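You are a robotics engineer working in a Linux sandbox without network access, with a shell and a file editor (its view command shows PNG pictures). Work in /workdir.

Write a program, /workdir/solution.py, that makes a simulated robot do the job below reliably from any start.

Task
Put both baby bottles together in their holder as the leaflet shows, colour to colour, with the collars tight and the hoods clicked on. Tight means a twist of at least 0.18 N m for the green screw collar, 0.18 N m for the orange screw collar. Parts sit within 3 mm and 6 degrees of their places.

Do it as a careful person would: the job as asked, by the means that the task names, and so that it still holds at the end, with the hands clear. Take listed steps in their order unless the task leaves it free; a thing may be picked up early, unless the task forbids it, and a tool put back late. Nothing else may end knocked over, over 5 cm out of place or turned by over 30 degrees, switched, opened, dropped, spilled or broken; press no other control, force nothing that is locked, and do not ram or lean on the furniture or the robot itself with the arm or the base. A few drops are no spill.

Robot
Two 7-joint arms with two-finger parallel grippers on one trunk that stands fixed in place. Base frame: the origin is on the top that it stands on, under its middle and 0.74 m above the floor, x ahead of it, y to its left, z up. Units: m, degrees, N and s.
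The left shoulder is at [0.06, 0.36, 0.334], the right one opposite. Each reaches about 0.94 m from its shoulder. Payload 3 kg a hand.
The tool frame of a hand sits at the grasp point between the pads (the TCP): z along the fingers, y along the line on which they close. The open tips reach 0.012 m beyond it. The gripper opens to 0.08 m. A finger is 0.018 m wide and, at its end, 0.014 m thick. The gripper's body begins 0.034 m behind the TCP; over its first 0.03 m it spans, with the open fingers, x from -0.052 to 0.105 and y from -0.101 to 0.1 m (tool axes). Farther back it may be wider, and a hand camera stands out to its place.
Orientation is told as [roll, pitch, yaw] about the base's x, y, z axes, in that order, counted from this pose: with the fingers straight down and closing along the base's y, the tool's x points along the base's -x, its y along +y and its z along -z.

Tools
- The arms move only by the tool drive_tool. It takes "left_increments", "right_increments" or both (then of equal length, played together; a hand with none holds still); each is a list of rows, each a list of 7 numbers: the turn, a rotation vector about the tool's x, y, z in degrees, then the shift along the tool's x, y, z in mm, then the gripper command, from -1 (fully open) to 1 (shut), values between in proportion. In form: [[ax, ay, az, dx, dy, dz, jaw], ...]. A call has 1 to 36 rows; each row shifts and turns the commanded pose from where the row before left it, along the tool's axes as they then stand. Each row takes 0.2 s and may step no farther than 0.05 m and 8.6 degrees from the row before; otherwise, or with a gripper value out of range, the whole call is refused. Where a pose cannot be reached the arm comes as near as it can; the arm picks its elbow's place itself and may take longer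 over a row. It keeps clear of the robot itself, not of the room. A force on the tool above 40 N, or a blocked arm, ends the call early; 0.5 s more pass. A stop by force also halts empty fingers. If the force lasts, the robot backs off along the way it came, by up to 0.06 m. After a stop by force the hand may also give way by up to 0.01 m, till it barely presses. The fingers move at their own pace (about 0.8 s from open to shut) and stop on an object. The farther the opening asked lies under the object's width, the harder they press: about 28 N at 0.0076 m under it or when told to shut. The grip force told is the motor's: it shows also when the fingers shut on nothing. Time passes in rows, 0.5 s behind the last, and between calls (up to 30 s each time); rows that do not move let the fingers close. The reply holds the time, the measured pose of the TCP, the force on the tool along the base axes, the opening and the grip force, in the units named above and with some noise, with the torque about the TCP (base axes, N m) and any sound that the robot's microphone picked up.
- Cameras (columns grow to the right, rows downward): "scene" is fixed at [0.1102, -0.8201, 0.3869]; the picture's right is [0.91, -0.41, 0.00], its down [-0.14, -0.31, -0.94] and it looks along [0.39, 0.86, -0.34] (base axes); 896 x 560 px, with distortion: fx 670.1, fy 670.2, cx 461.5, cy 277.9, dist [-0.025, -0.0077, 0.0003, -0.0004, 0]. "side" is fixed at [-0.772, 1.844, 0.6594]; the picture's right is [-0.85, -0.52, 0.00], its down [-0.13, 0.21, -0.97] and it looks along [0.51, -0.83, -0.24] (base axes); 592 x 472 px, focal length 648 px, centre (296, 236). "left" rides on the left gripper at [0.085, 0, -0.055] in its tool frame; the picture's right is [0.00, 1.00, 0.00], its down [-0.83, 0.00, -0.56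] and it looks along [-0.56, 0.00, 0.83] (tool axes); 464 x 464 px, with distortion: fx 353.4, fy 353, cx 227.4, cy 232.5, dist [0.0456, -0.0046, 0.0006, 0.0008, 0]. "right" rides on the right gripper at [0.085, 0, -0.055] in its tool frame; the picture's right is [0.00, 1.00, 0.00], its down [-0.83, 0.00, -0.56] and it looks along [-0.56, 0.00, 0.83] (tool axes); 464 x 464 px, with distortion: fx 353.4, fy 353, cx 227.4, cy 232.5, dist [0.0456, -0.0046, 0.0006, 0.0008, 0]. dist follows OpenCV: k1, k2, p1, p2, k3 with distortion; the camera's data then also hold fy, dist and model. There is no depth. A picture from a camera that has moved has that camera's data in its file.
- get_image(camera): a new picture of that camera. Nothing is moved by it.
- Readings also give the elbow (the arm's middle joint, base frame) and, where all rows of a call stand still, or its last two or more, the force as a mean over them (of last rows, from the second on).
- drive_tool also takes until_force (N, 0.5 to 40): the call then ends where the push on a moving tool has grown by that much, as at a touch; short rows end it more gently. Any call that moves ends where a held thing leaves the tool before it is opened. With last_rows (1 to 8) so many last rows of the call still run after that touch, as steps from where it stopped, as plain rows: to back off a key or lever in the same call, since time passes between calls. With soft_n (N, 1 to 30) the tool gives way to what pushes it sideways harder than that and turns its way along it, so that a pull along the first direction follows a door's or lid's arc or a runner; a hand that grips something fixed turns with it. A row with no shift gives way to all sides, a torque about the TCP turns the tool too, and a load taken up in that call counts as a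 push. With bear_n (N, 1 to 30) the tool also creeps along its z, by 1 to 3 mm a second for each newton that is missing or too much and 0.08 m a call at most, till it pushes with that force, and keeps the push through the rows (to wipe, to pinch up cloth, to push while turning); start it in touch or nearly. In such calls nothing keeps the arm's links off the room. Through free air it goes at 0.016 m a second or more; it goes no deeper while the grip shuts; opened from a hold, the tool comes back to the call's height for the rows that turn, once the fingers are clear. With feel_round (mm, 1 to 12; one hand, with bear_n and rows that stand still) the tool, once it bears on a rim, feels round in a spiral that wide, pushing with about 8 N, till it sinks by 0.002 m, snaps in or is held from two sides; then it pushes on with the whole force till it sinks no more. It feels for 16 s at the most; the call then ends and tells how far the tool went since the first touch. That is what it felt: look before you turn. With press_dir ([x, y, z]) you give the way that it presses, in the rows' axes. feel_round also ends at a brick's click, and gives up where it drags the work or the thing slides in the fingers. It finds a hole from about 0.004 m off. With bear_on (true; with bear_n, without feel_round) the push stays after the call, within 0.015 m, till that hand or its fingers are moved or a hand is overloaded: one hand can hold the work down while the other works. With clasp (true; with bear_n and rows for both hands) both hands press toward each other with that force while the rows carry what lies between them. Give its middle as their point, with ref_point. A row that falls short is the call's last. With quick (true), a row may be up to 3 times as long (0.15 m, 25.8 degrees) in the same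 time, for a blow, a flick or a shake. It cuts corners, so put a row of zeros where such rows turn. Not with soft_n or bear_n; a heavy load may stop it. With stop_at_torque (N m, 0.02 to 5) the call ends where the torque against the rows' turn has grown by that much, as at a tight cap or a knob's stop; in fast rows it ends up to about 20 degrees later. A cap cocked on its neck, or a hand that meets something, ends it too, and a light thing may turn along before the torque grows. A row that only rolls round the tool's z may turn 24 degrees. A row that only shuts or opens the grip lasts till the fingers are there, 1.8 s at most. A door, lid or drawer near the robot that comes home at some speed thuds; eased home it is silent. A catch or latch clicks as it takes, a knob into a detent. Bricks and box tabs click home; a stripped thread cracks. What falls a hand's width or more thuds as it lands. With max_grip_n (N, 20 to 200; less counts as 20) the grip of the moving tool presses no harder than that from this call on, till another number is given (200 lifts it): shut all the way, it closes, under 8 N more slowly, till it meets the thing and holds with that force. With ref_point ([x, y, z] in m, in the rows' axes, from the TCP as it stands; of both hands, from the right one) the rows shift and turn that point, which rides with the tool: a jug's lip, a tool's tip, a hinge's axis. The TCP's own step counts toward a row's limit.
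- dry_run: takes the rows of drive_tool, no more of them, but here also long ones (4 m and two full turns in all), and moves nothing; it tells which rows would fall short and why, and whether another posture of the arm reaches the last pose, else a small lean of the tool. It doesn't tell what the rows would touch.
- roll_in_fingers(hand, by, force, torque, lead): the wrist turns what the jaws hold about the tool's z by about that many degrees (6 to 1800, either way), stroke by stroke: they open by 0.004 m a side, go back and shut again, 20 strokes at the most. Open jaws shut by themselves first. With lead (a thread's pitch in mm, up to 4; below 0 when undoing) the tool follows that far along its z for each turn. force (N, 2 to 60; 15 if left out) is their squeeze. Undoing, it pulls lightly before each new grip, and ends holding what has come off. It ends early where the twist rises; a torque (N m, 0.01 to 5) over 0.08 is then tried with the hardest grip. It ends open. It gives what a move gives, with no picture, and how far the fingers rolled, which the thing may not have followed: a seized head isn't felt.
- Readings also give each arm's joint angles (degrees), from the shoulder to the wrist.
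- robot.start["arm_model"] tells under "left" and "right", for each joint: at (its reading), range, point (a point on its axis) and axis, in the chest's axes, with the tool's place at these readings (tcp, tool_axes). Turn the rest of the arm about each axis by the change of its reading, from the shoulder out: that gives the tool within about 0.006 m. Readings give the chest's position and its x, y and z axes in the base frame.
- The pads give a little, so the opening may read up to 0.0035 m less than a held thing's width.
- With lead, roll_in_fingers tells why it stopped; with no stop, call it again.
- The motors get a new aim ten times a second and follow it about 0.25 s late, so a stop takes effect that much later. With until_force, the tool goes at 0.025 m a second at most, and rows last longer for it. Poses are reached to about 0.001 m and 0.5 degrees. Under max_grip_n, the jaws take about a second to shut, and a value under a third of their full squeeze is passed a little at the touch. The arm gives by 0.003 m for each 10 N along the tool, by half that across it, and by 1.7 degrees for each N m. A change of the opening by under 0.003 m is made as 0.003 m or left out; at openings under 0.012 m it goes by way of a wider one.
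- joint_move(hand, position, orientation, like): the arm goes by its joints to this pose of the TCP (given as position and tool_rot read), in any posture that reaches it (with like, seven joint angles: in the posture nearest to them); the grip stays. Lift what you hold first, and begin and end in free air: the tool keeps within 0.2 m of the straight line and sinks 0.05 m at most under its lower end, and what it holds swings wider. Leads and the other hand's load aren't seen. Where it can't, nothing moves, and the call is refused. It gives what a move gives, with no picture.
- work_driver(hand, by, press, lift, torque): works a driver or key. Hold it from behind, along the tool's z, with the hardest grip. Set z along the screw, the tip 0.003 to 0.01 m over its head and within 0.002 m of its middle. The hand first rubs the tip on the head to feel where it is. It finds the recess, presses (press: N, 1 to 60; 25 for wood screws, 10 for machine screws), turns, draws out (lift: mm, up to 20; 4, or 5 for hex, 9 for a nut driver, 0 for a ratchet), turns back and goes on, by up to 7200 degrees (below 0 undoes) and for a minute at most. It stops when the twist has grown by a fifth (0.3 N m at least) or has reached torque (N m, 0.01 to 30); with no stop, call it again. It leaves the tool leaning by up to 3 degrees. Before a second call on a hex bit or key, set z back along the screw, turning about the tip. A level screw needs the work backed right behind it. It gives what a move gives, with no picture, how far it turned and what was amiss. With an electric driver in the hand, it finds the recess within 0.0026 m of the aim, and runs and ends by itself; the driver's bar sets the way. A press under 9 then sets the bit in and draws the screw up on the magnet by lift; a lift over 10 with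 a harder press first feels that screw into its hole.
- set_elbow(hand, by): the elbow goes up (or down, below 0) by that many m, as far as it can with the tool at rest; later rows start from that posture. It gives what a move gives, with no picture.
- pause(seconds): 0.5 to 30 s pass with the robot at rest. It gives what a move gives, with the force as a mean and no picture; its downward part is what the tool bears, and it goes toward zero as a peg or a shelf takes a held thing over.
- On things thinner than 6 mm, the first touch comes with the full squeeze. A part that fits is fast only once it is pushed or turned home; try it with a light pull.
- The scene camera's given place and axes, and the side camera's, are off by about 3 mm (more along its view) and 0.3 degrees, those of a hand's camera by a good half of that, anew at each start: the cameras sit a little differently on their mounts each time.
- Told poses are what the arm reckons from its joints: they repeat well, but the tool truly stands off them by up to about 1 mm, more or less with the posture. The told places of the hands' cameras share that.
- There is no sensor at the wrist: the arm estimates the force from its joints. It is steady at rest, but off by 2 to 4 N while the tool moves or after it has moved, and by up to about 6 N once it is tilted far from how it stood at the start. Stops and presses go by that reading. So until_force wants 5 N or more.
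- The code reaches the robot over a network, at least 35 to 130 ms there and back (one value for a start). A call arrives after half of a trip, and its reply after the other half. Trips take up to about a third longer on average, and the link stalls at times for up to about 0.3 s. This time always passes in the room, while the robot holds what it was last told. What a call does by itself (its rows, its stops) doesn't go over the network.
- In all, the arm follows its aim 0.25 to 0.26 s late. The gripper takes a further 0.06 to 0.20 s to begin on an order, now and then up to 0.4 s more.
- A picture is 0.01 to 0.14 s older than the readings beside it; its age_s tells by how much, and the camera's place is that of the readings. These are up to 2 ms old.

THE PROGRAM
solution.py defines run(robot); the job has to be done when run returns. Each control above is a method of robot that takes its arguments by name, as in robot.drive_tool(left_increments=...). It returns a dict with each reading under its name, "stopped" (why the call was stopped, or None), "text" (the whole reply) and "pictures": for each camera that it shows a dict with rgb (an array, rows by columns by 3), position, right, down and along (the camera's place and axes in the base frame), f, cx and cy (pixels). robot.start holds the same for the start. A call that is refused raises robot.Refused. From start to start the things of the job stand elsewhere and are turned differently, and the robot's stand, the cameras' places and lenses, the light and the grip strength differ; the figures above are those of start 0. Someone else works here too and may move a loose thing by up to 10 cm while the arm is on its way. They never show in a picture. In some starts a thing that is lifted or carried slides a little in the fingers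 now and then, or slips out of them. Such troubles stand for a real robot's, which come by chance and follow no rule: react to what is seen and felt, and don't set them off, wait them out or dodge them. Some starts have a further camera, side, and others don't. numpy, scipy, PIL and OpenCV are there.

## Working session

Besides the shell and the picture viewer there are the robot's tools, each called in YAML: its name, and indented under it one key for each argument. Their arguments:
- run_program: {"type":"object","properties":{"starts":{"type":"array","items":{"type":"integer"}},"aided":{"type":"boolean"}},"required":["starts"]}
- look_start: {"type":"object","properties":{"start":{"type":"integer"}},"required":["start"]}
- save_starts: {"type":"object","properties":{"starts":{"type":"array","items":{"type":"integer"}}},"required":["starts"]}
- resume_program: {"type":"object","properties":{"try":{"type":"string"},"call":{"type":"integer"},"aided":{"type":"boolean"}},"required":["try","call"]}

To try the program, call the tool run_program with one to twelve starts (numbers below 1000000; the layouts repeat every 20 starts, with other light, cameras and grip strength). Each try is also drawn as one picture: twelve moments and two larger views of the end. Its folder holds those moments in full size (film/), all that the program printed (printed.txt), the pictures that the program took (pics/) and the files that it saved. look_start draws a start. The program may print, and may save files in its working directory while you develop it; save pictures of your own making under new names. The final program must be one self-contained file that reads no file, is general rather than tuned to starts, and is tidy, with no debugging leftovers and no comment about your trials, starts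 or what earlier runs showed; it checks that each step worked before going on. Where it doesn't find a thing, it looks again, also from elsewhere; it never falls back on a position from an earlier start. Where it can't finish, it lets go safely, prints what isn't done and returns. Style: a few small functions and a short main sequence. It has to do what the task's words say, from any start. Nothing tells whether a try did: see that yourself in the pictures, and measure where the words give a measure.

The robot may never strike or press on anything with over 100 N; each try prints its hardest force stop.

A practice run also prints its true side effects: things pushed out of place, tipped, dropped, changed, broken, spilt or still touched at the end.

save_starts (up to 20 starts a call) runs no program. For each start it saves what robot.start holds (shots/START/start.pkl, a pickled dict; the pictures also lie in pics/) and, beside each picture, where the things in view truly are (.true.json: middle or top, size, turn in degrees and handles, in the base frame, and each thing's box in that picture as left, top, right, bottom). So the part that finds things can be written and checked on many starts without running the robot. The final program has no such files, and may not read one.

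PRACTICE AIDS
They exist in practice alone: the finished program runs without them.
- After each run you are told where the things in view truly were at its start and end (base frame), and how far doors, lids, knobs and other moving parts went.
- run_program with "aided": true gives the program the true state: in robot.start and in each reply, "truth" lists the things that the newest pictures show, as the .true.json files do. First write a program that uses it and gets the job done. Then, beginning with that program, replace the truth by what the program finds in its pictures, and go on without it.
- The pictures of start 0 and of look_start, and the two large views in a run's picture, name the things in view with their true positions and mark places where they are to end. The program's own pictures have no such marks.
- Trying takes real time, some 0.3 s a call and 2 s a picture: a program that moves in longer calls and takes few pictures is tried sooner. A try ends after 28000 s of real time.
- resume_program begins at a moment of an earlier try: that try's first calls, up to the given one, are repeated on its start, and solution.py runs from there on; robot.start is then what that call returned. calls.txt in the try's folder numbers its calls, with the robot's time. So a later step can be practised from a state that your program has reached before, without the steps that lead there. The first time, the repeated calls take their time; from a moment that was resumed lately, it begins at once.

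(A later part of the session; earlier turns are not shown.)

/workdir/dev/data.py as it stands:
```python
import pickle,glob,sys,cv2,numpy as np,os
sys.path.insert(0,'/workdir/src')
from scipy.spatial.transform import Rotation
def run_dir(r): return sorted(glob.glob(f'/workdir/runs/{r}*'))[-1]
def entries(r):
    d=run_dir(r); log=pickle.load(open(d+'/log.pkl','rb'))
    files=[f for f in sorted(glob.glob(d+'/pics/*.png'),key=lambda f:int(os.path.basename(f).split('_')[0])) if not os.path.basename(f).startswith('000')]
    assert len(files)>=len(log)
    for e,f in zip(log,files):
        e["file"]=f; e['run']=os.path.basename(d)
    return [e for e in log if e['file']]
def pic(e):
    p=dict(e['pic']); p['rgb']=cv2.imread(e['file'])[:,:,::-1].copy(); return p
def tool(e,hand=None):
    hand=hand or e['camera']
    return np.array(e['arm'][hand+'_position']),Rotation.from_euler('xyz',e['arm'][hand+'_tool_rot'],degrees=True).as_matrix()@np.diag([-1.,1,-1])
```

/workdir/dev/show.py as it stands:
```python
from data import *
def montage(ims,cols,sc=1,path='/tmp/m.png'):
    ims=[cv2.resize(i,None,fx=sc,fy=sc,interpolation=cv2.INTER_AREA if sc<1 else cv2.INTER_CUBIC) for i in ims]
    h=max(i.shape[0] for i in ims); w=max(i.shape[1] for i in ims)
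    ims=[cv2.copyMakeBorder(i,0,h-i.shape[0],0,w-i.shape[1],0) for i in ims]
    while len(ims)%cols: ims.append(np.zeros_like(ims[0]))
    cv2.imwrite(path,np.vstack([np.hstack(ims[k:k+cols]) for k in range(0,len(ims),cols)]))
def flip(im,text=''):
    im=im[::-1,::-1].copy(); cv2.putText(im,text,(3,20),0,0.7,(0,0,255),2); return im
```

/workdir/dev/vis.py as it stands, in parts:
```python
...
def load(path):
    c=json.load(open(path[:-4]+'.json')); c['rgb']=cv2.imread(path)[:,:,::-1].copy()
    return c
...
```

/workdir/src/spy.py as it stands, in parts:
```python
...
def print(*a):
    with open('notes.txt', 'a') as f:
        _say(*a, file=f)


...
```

```bash
cd /workdir/dev; cat > /tmp/a.py <<'E'
import sys; sys.path.insert(0,'/workdir/dev')
from show import *
ims=[]
for r in ['022_start0','022_start2','022_start4','022_start6']:
    E=entries(r)
    for e in E:
        if e['label'] and e['label'][0] in('tray','middle') and e['camera']!='scene': ims.append(flip(cv2.imread(e['file']),e['label'][0]+' '+e['camera']))
montage(ims,4,1)
E=entries('022_start2')
for e in E[:14]: print(e['call'],e['label'],e['camera'])
print(E[5]['truth'])
E
python3 /tmp/a.py
```

```text
3 ('tray',) left
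6 ('tray',) right
9 ('middle',) left
11 ('calib',) left
13 ('calib',) left
15 ('calib',) left
18 ('middle',) right
20 ('calib',) right
22 ('calib',) right
24 ('calib',) right
29 ('hover', ('green', 'bottle')) left
33 ('low', ('green', 'bottle')) left
38 ('lifted', ('green', 'bottle')) left
40 ('peek', ('green', 'bottle')) left
{'holder': {'name': 'twin bottle holder', 'centre': [0.231, 0.037, 0.019], 'size': [0.2, 0.092, 0.038], 'yaw': -54.0, 'tilt': 0, 'foot_top_z': [0.0, 0.038]}, ('green', 'bottle'): {'name': 'green baby bottle', 'centre': [0.36, 0.409, 0.062], 'size': [0.052, 0.052, 0.116], 'yaw': -89.0, 'tilt': 0, 'foot_top_z': [0.004, 0.12]}, ('green', 'tube'): {'name': 'blue vent tube', 'centre': [0.362, 0.324, 0.056], 'size': [0.038, 0.038, 0.104], 'yaw': -89.0, 'tilt': 0, 'foot_top_z': [0.004, 0.108]}, ('green', 'ring'): {'name': 'white vent ring', 'centre': [0.363, 0.239, 0.015], 'size': [0.038, 0.038, 0.004], 'yaw': -89.0, 'tilt': 0, 'foot_top_z': [0.013, 0.018]}, ('green', 'teat'): {'name': 'baby bottle teat', 'centre': [0.248, 0.237, 0.023], 'size': [0.038, 0.038, 0.038], 'yaw': -89.0, 'tilt': 0, 'foot_top_z': [0.004, 0.042]}, ('orange', 'bottle'): {'name': 'orange baby bottle', 'centre': [0.374, -0.405, 0.062], 'size': [0.052, 0.052, 0.116], 'yaw': -90.0, 'tilt': 0, 'foot_top_z': [0.004, 0.12]}, ('orange', 'tube'): {'name': 'blue vent tube', 'centre': [0.374, -0.32, 0.056], 'size': [0.038, 0.038, 0.104], 'yaw': -90.0, 'tilt': 0, 'foot_top_z': [0.004, 0.108]}, ('orange', 'ring'): {'name': 'white vent ring', 'centre': [0.375, -0.235, 0.015], 'size': [0.038, 0.038, 0.004], 'yaw': -90.0, 'tilt': 0, 'foot_top_z': [0.013, 0.018]}, ('orange', 'teat'): {'name': 'baby bottle teat', 'centre': [0.26, -0.234, 0.023], 'size': [0.038, 0.038, 0.038], 'yaw': -90.0, 'tilt':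 0, 'foot_top_z': [0.004, 0.042]}, ('green', 'collar'): {'name': 'green screw collar', 'centre': [0.247, 0.322, 0.017], 'size': [0.052, 0.052, 0.025], 'yaw': -89.0, 'tilt': 0, 'foot_top_z': [0.004, 0.029]}, ('green', 'hood'): {'name': 'green teat hood', 'centre': [0.245, 0.407, 0.029], 'size': [0.054, 0.054, 0.049], 'yaw': -89.0, 'tilt': 0, 'foot_top_z': [0.004, 0.053]}, ('orange', 'collar'): {'name': 'orange screw collar', 'centre': [0.259, -0.319, 0.017], 'size': [0.052, 0.052, 0.025], 'yaw': -90.0, 'tilt': 0, 'foot_top_z': [0.004, 0.029]}, ('orange', 'hood'): {'name': 'orange teat hood', 'centre': [0.259, -0.404, 0.029], 'size': [0.054, 0.054, 0.049], 'yaw': -90.0, 'tilt': 0, 'foot_top_z': [0.004, 0.053]}, 'leaflet': {'name': 'baby bottle leaflet', 'centre': [0.577, -0.005, 0.133], 'size': [0.42, 0.193, 0.265], 'yaw': -90.0, 'tilt': 0, 'foot_top_z': [0.0, 0.265]}, 'firsttray': {'name': 'first bottle tray', 'centre': [0.302, 0.323, 0.022], 'size': [0.3, 0.28, 0.044], 'yaw': -89.0, 'tilt': 0, 'foot_top_z': [0.0, 0.044]}, 'secondtray': {'name': 'second bottle tray', 'centre': [0.314, -0.319, 0.022], 'size': [0.3, 0.28, 0.044], 'yaw': -90.0, 'tilt': 0, 'foot_top_z': [0.0, 0.044]}}
```

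View /tmp/m.png

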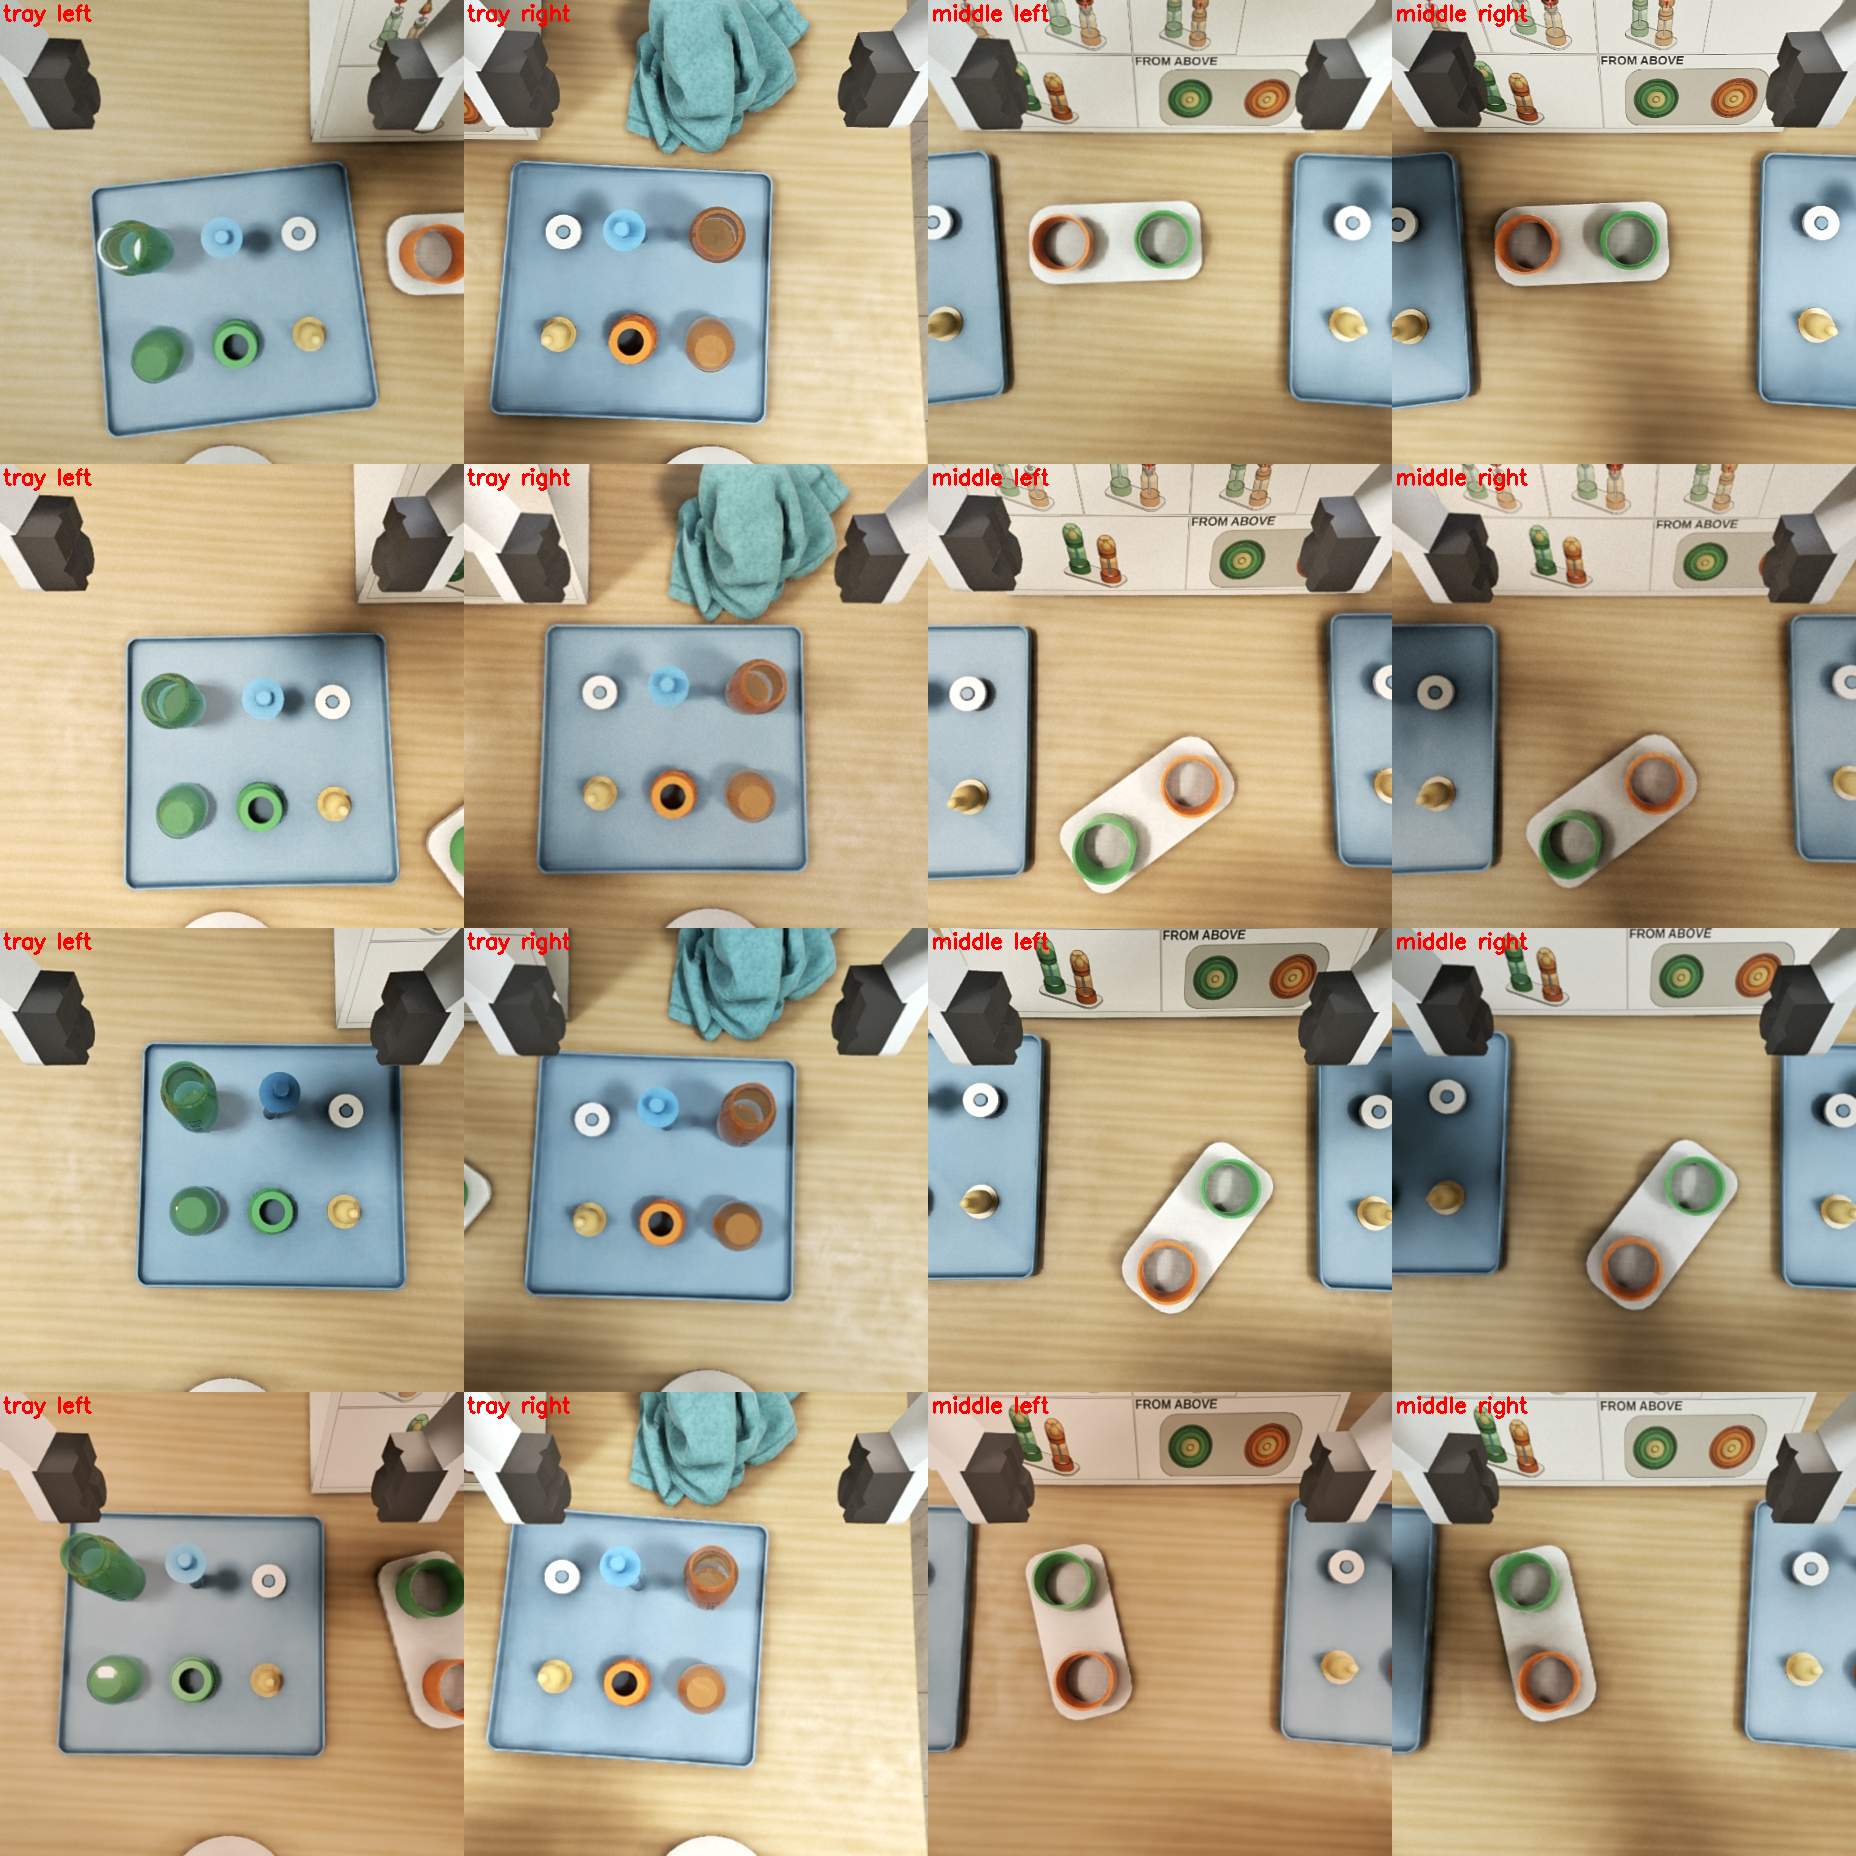

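```bash
cd /workdir/dev; cat > /tmp/a.py <<'E'
import sys; sys.path.insert(0,'/workdir/dev')
from show import *
ims=[]
E=entries('022_start6')
for tag in ['low','peek','after']:
    for e in E:
        if e['label'] and e['label'][0]==tag and e['label'][1][0]=='green': ims.append(flip(cv2.imread(e['file']),tag+' '+e['label'][1][1]))
montage(ims,6,0.7)
E
python3 /tmp/a.py
```

```text
(no output)
```

View /tmp/m.png

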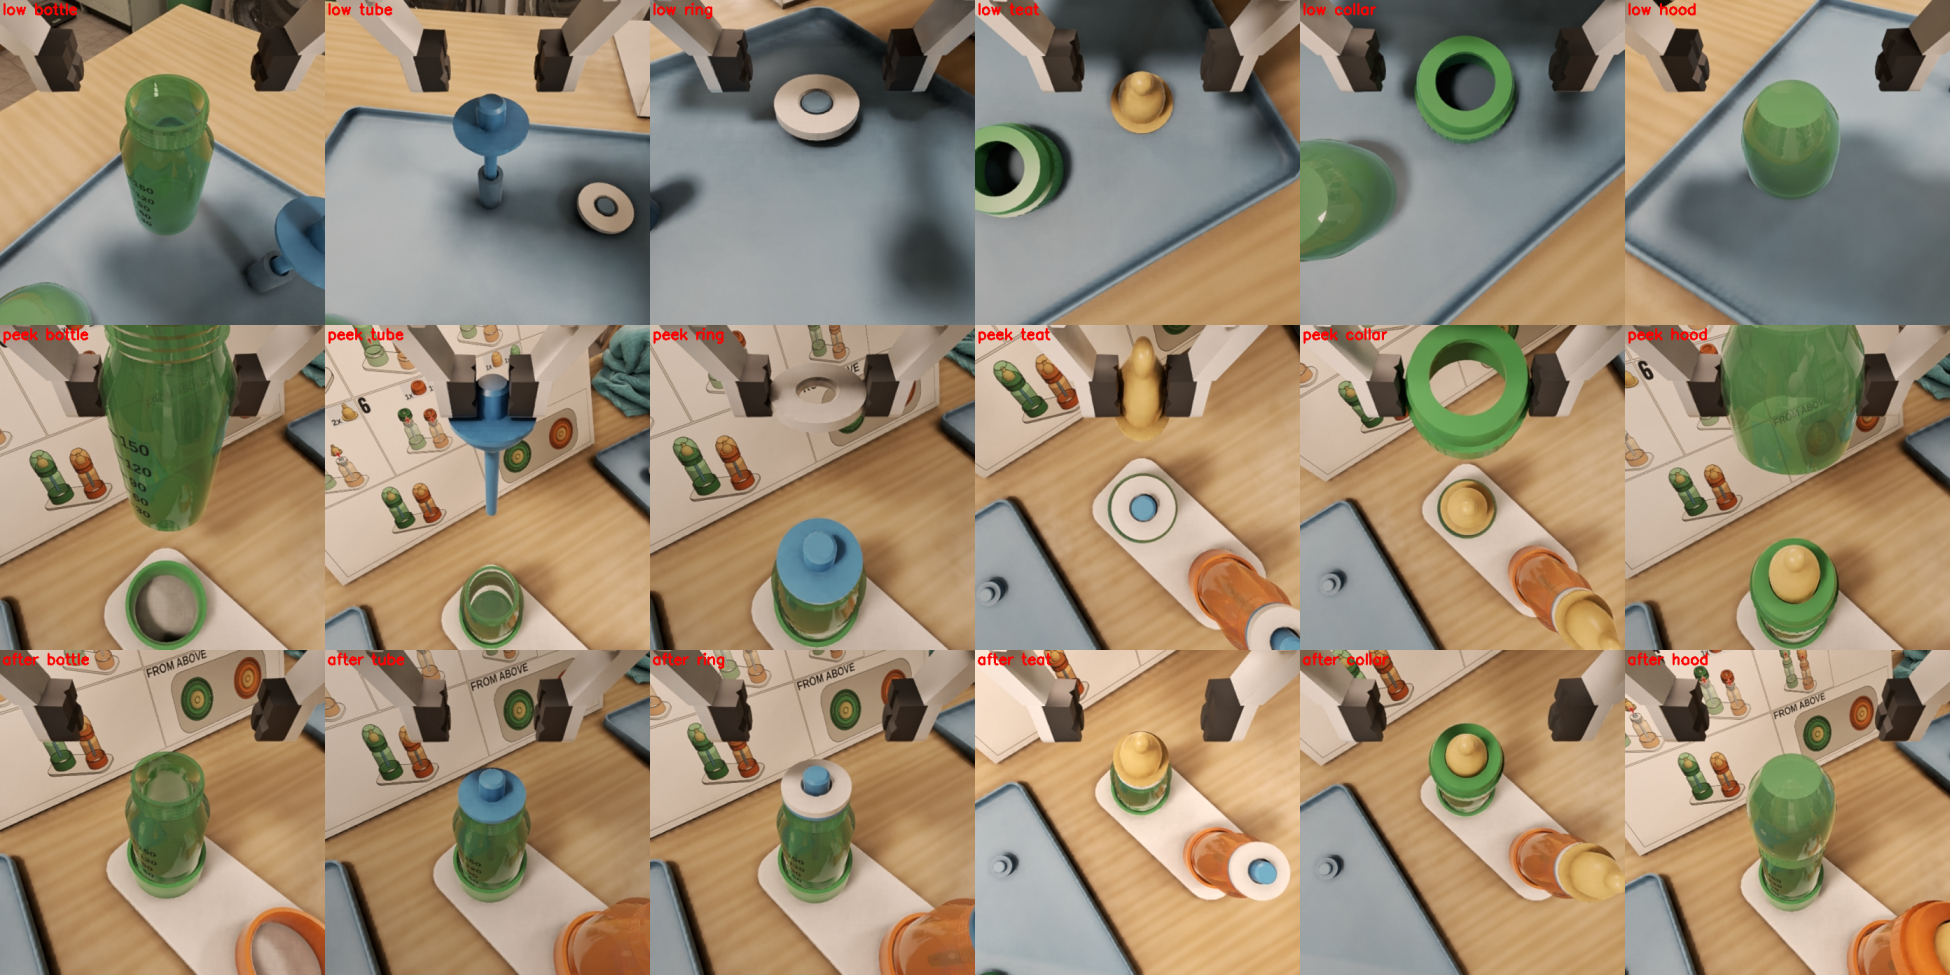

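```bash
cd /workdir/dev; cat > /tmp/a.py <<'E'
import sys; sys.path.insert(0,'/workdir/dev')
from show import *
for r in ['022_start6','022_start7','022_start0']:
  E=entries(r)
  for e in E[:8:2]+E[10:12]:
    p,A=tool(e); c=e['pic']
    print(e['camera'],np.round(A.T@(np.array(c['position'])-p),4),np.round(np.array([c['right'],c['down'],c['along']])@A,4).ravel(),c['f'],c['cx'],c['dist'][:2],c.get('age_s'))
ims=[]
for r in ['022_start6','022_start7','022_start0','022_start9']:
  E=entries(r)
  for e in E:
    if e['label'] and e['label'][0]=='low' and e['label'][1] in(('orange','bottle'),('green','tube'),('green','collar'),('orange','hood')): ims.append(flip(cv2.imread(e['file']))[30:260,120:350])
montage(ims,4,2)
E
python3 /tmp/a.py
```

```text
left [ 0.0846  0.0002 -0.0542] [ 1.000e-04  1.000e+00 -1.000e-04 -8.275e-01  1.000e-04 -5.614e-01
 -5.614e-01  1.000e-04  8.275e-01] 353.4 227.4 [ 0.0456 -0.0046] 0.114
left [ 0.0851  0.0006 -0.0544] [-6.000e-04  1.000e+00  1.000e-04 -8.278e-01 -5.000e-04 -5.610e-01
 -5.610e-01 -4.000e-04  8.278e-01] 353.4 227.4 [ 0.0456 -0.0046] 0.12
left [ 0.0856  0.     -0.0542] [-4.000e-04  1.000e+00  1.100e-03 -8.270e-01  3.000e-04 -5.619e-01
 -5.621e-01 -1.100e-03  8.271e-01] 353.4 227.4 [ 0.0456 -0.0046] 0.099
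right [ 0.0844  0.0005 -0.0552] [ 1.000e-04  1.000e+00 -7.000e-04 -8.270e-01 -2.000e-04 -5.622e-01
 -5.622e-01  6.000e-04  8.270e-01] 353.4 227.4 [ 0.0456 -0.0046] 0.108
left [ 0.0851  0.0002 -0.0542] [ 3.000e-04  1.000e+00 -1.100e-03 -8.271e-01 -2.000e-04 -5.621e-01
 -5.621e-01  1.000e-03  8.271e-01] 353.4 227.4 [ 0.0456 -0.0046] 0.118
left [ 0.0851  0.     -0.0542] [ 7.000e-04  1.000e+00 -6.000e-04 -8.273e-01  2.000e-04 -5.617e-01
 -5.618e-01  8.000e-04  8.274e-01] 353.4 227.4 [ 0.0456 -0.0046] 0.126
left [ 0.0846 -0.0005 -0.0543] [ 1.600e-03  1.000e+00 -8.000e-04 -8.262e-01  9.000e-04 -5.634e-01
 -5.634e-01  1.700e-03  8.262e-01] 353.4 227.4 [ 0.0456 -0.0046] 0.041
left [ 0.0845 -0.0004 -0.0543] [ 1.000e-03  1.000e+00 -6.000e-04 -8.263e-01  4.000e-04 -5.632e-01
 -5.632e-01  1.100e-03  8.263e-01] 353.4 227.4 [ 0.0456 -0.0046] 0.035
left [ 0.0846 -0.0001 -0.0541] [ 2.000e-04  9.999e-01 -2.200e-03 -8.270e-01 -1.100e-03 -5.624e-01
 -5.623e-01  1.900e-03  8.269e-01] 353.4 227.4 [ 0.0456 -0.0046] 0.049
right [ 0.0857 -0.0001 -0.0543] [ 1.000e-03  1.000e+00 -1.100e-03 -8.257e-01  2.000e-04 -5.642e-01
 -5.642e-01  1.400e-03  8.257e-01] 353.4 227.4 [ 0.0456 -0.0046] 0.027
left [ 0.0853 -0.0003 -0.0541] [ 8.000e-04  1.000e+00 -4.000e-04 -8.257e-01  3.000e-04 -5.642e-01
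 -5.641e-01  8.000e-04  8.256e-01] 353.4 227.4 [ 0.0456 -0.0046] 0.049
left [ 0.0854 -0.0003 -0.0541] [ 3.000e-04  1.000e+00 -5.000e-04 -8.258e-01 -1.000e-04 -5.640e-01
 -5.640e-01  6.000e-04  8.258e-01] 353.4 227.4 [ 0.0456 -0.0046] 0.041
left [ 0.0846 -0.0002 -0.0546] [ 7.000e-04  1.000e+00 -1.400e-03 -8.281e-01 -2.000e-04 -5.606e-01
 -5.605e-01  1.600e-03  8.280e-01] 353.4 227.4 [ 0.0456 -0.0046] 0.028
left [ 0.0845  0.0005 -0.0546] [ 6.000e-04  1.000e+00 -1.500e-03 -8.284e-01 -5.000e-04 -5.601e-01
 -5.601e-01  1.500e-03  8.283e-01] 353.4 227.4 [ 0.0456 -0.0046] 0.036
left [ 0.0852  0.0002 -0.0545] [-9.000e-04  1.000e+00  3.000e-04 -8.288e-01 -7.000e-04 -5.597e-01
 -5.596e-01 -8.000e-04  8.287e-01] 353.4 227.4 [ 0.0456 -0.0046] 0.034
right [ 0.0847 -0.0006 -0.0552] [ 1.500e-03  1.000e+00 -1.600e-03 -8.280e-01  4.000e-04 -5.608e-01
 -5.608e-01  2.100e-03  8.280e-01] 353.4 227.4 [ 0.0456 -0.0046] 0.028
left [ 0.085   0.0001 -0.0543] [ 6.000e-04  1.000e+00 -2.300e-03 -8.278e-01 -8.000e-04 -5.611e-01
 -5.611e-01  2.300e-03  8.277e-01] 353.4 227.4 [ 0.0456 -0.0046] 0.048
left [ 0.0848  0.0001 -0.0543] [ 1.000e-04  1.000e+00 -2.000e-03 -8.270e-01 -1.100e-03 -5.623e-01
 -5.623e-01  1.600e-03  8.269e-01] 353.4 227.4 [ 0.0456 -0.0046] 0.019
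```

View /tmp/m.png

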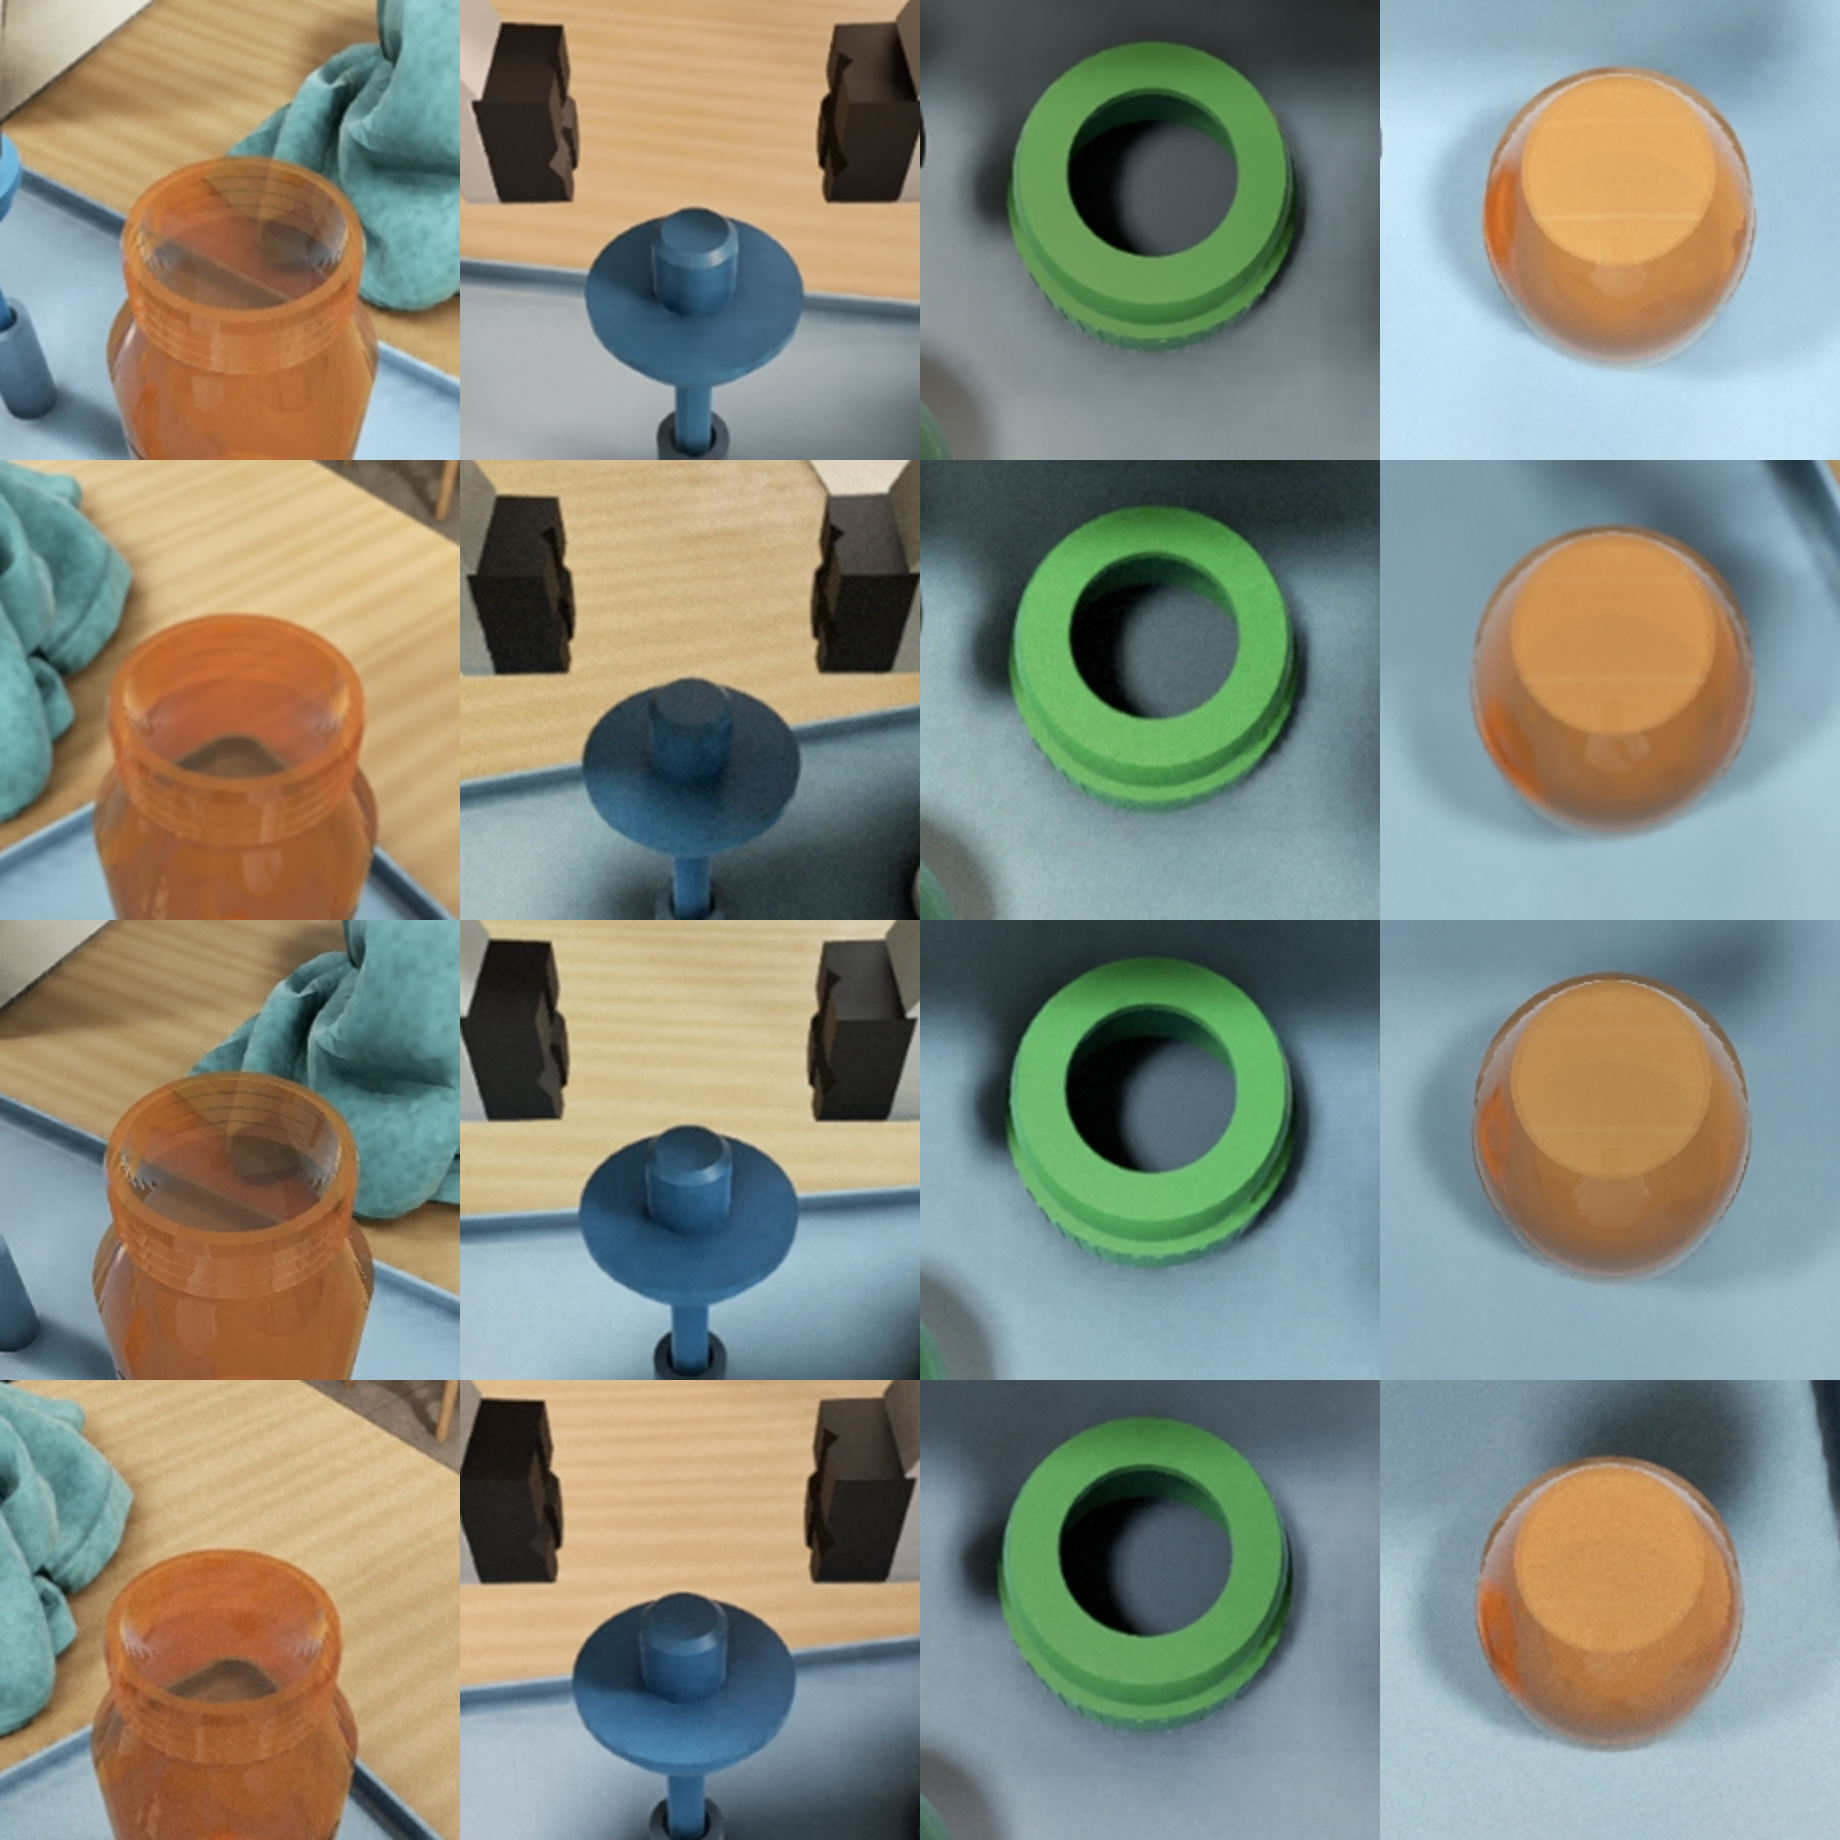

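```bash
cd /workdir; cat > /tmp/a.py <<'E'
import pickle,numpy as np
from scipy.spatial.transform import Rotation
for s in range(0,20,2):
    S=pickle.load(open(f'shots/{s}/start.pkl','rb'))
    for h in ('left','right'):
        c=S['pictures'][h]; p=np.array(S[h+'_position']); A=Rotation.from_euler('xyz',S[h+'_tool_rot'],degrees=True).as_matrix()@np.diag([-1.,1,-1])
        print(s,h,np.round(A.T@(np.array(c['position'])-p),4),np.round(np.array([c['along']])@A,4).ravel(),c['f'],c['fy'],c['cx'],c['cy'],c['dist'])
E
python3 /tmp/a.py
```

```text
0 left [ 0.0847  0.0002 -0.0545] [-0.5607  0.0015  0.828 ] 353.4 353.0 227.4 232.5 [ 0.0456 -0.0046  0.0006  0.0008  0.    ]
0 right [ 0.0843 -0.001  -0.0548] [-0.5606  0.002   0.8281] 353.4 353.0 227.4 232.5 [ 0.0456 -0.0046  0.0006  0.0008  0.    ]
2 left [ 0.0848  0.0003 -0.0542] [-0.5623 -0.0016  0.8269] 353.4 353.0 227.4 232.5 [ 0.0456 -0.0046  0.0006  0.0008  0.    ]
2 right [ 0.0845  0.0002 -0.0547] [-0.562  -0.0015  0.8272] 353.4 353.0 227.4 232.5 [ 0.0456 -0.0046  0.0006  0.0008  0.    ]
4 left [ 0.0853 -0.0002 -0.054 ] [-5.624e-01 -1.000e-04  8.268e-01] 353.4 353.0 227.4 232.5 [ 0.0456 -0.0046  0.0006  0.0008  0.    ]
4 right [ 0.0851 -0.0007 -0.0547] [-5.629e-01  5.000e-04  8.265e-01] 353.4 353.0 227.4 232.5 [ 0.0456 -0.0046  0.0006  0.0008  0.    ]
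6 left [ 0.0851  0.0003 -0.0543] [-5.620e-01 -3.000e-04  8.272e-01] 353.4 353.0 227.4 232.5 [ 0.0456 -0.0046  0.0006  0.0008  0.    ]
6 right [ 0.0846  0.0005 -0.0548] [-5.622e-01  5.000e-04  8.270e-01] 353.4 353.0 227.4 232.5 [ 0.0456 -0.0046  0.0006  0.0008  0.    ]
8 left [ 0.0846  0.0001 -0.0546] [-5.628e-01 -2.000e-04  8.266e-01] 353.4 353.0 227.4 232.5 [ 0.0456 -0.0046  0.0006  0.0008  0.    ]
8 right [ 0.0855 -0.0004 -0.0548] [-0.5619  0.0017  0.8273] 353.4 353.0 227.4 232.5 [ 0.0456 -0.0046  0.0006  0.0008  0.    ]
10 left [ 0.0854  0.0001 -0.054 ] [-0.5639  0.0011  0.8258] 353.4 353.0 227.4 232.5 [ 0.0456 -0.0046  0.0006  0.0008  0.    ]
10 right [ 0.0851  0.0007 -0.0547] [-0.5635  0.0012  0.8261] 353.4 353.0 227.4 232.5 [ 0.0456 -0.0046  0.0006  0.0008  0.    ]
12 left [ 0.0854 -0.0002 -0.0542] [-5.624e-01  4.000e-04  8.269e-01] 353.4 353.0 227.4 232.5 [ 0.0456 -0.0046  0.0006  0.0008  0.    ]
12 right [ 0.0855  0.0006 -0.0546] [-5.625e-01  8.000e-04  8.268e-01] 353.4 353.0 227.4 232.5 [ 0.0456 -0.0046  0.0006  0.0008  0.    ]
14 left [ 0.085   0.0004 -0.054 ] [-5.618e-01 -7.000e-04  8.273e-01] 353.4 353.0 227.4 232.5 [ 0.0456 -0.0046  0.0006  0.0008  0.    ]
14 right [ 0.084   0.0004 -0.0548] [-5.626e-01 -6.000e-04  8.267e-01] 353.4 353.0 227.4 232.5 [ 0.0456 -0.0046  0.0006  0.0008  0.    ]
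16 left [ 0.0851  0.0003 -0.0541] [-0.5629  0.      0.8265] 353.4 353.0 227.4 232.5 [ 0.0456 -0.0046  0.0006  0.0008  0.    ]
16 right [ 0.084  -0.0005 -0.055 ] [-5.618e-01 -3.000e-04  8.273e-01] 353.4 353.0 227.4 232.5 [ 0.0456 -0.0046  0.0006  0.0008  0.    ]
18 left [ 0.0853 -0.0004 -0.0541] [-0.5615 -0.0014  0.8275] 353.4 353.0 227.4 232.5 [ 0.0456 -0.0046  0.0006  0.0008  0.    ]
18 right [ 0.0859  0.0003 -0.0547] [-5.612e-01 -8.000e-04  8.277e-01] 353.4 353.0 227.4 232.5 [ 0.0456 -0.0046  0.0006  0.0008  0.    ]
```

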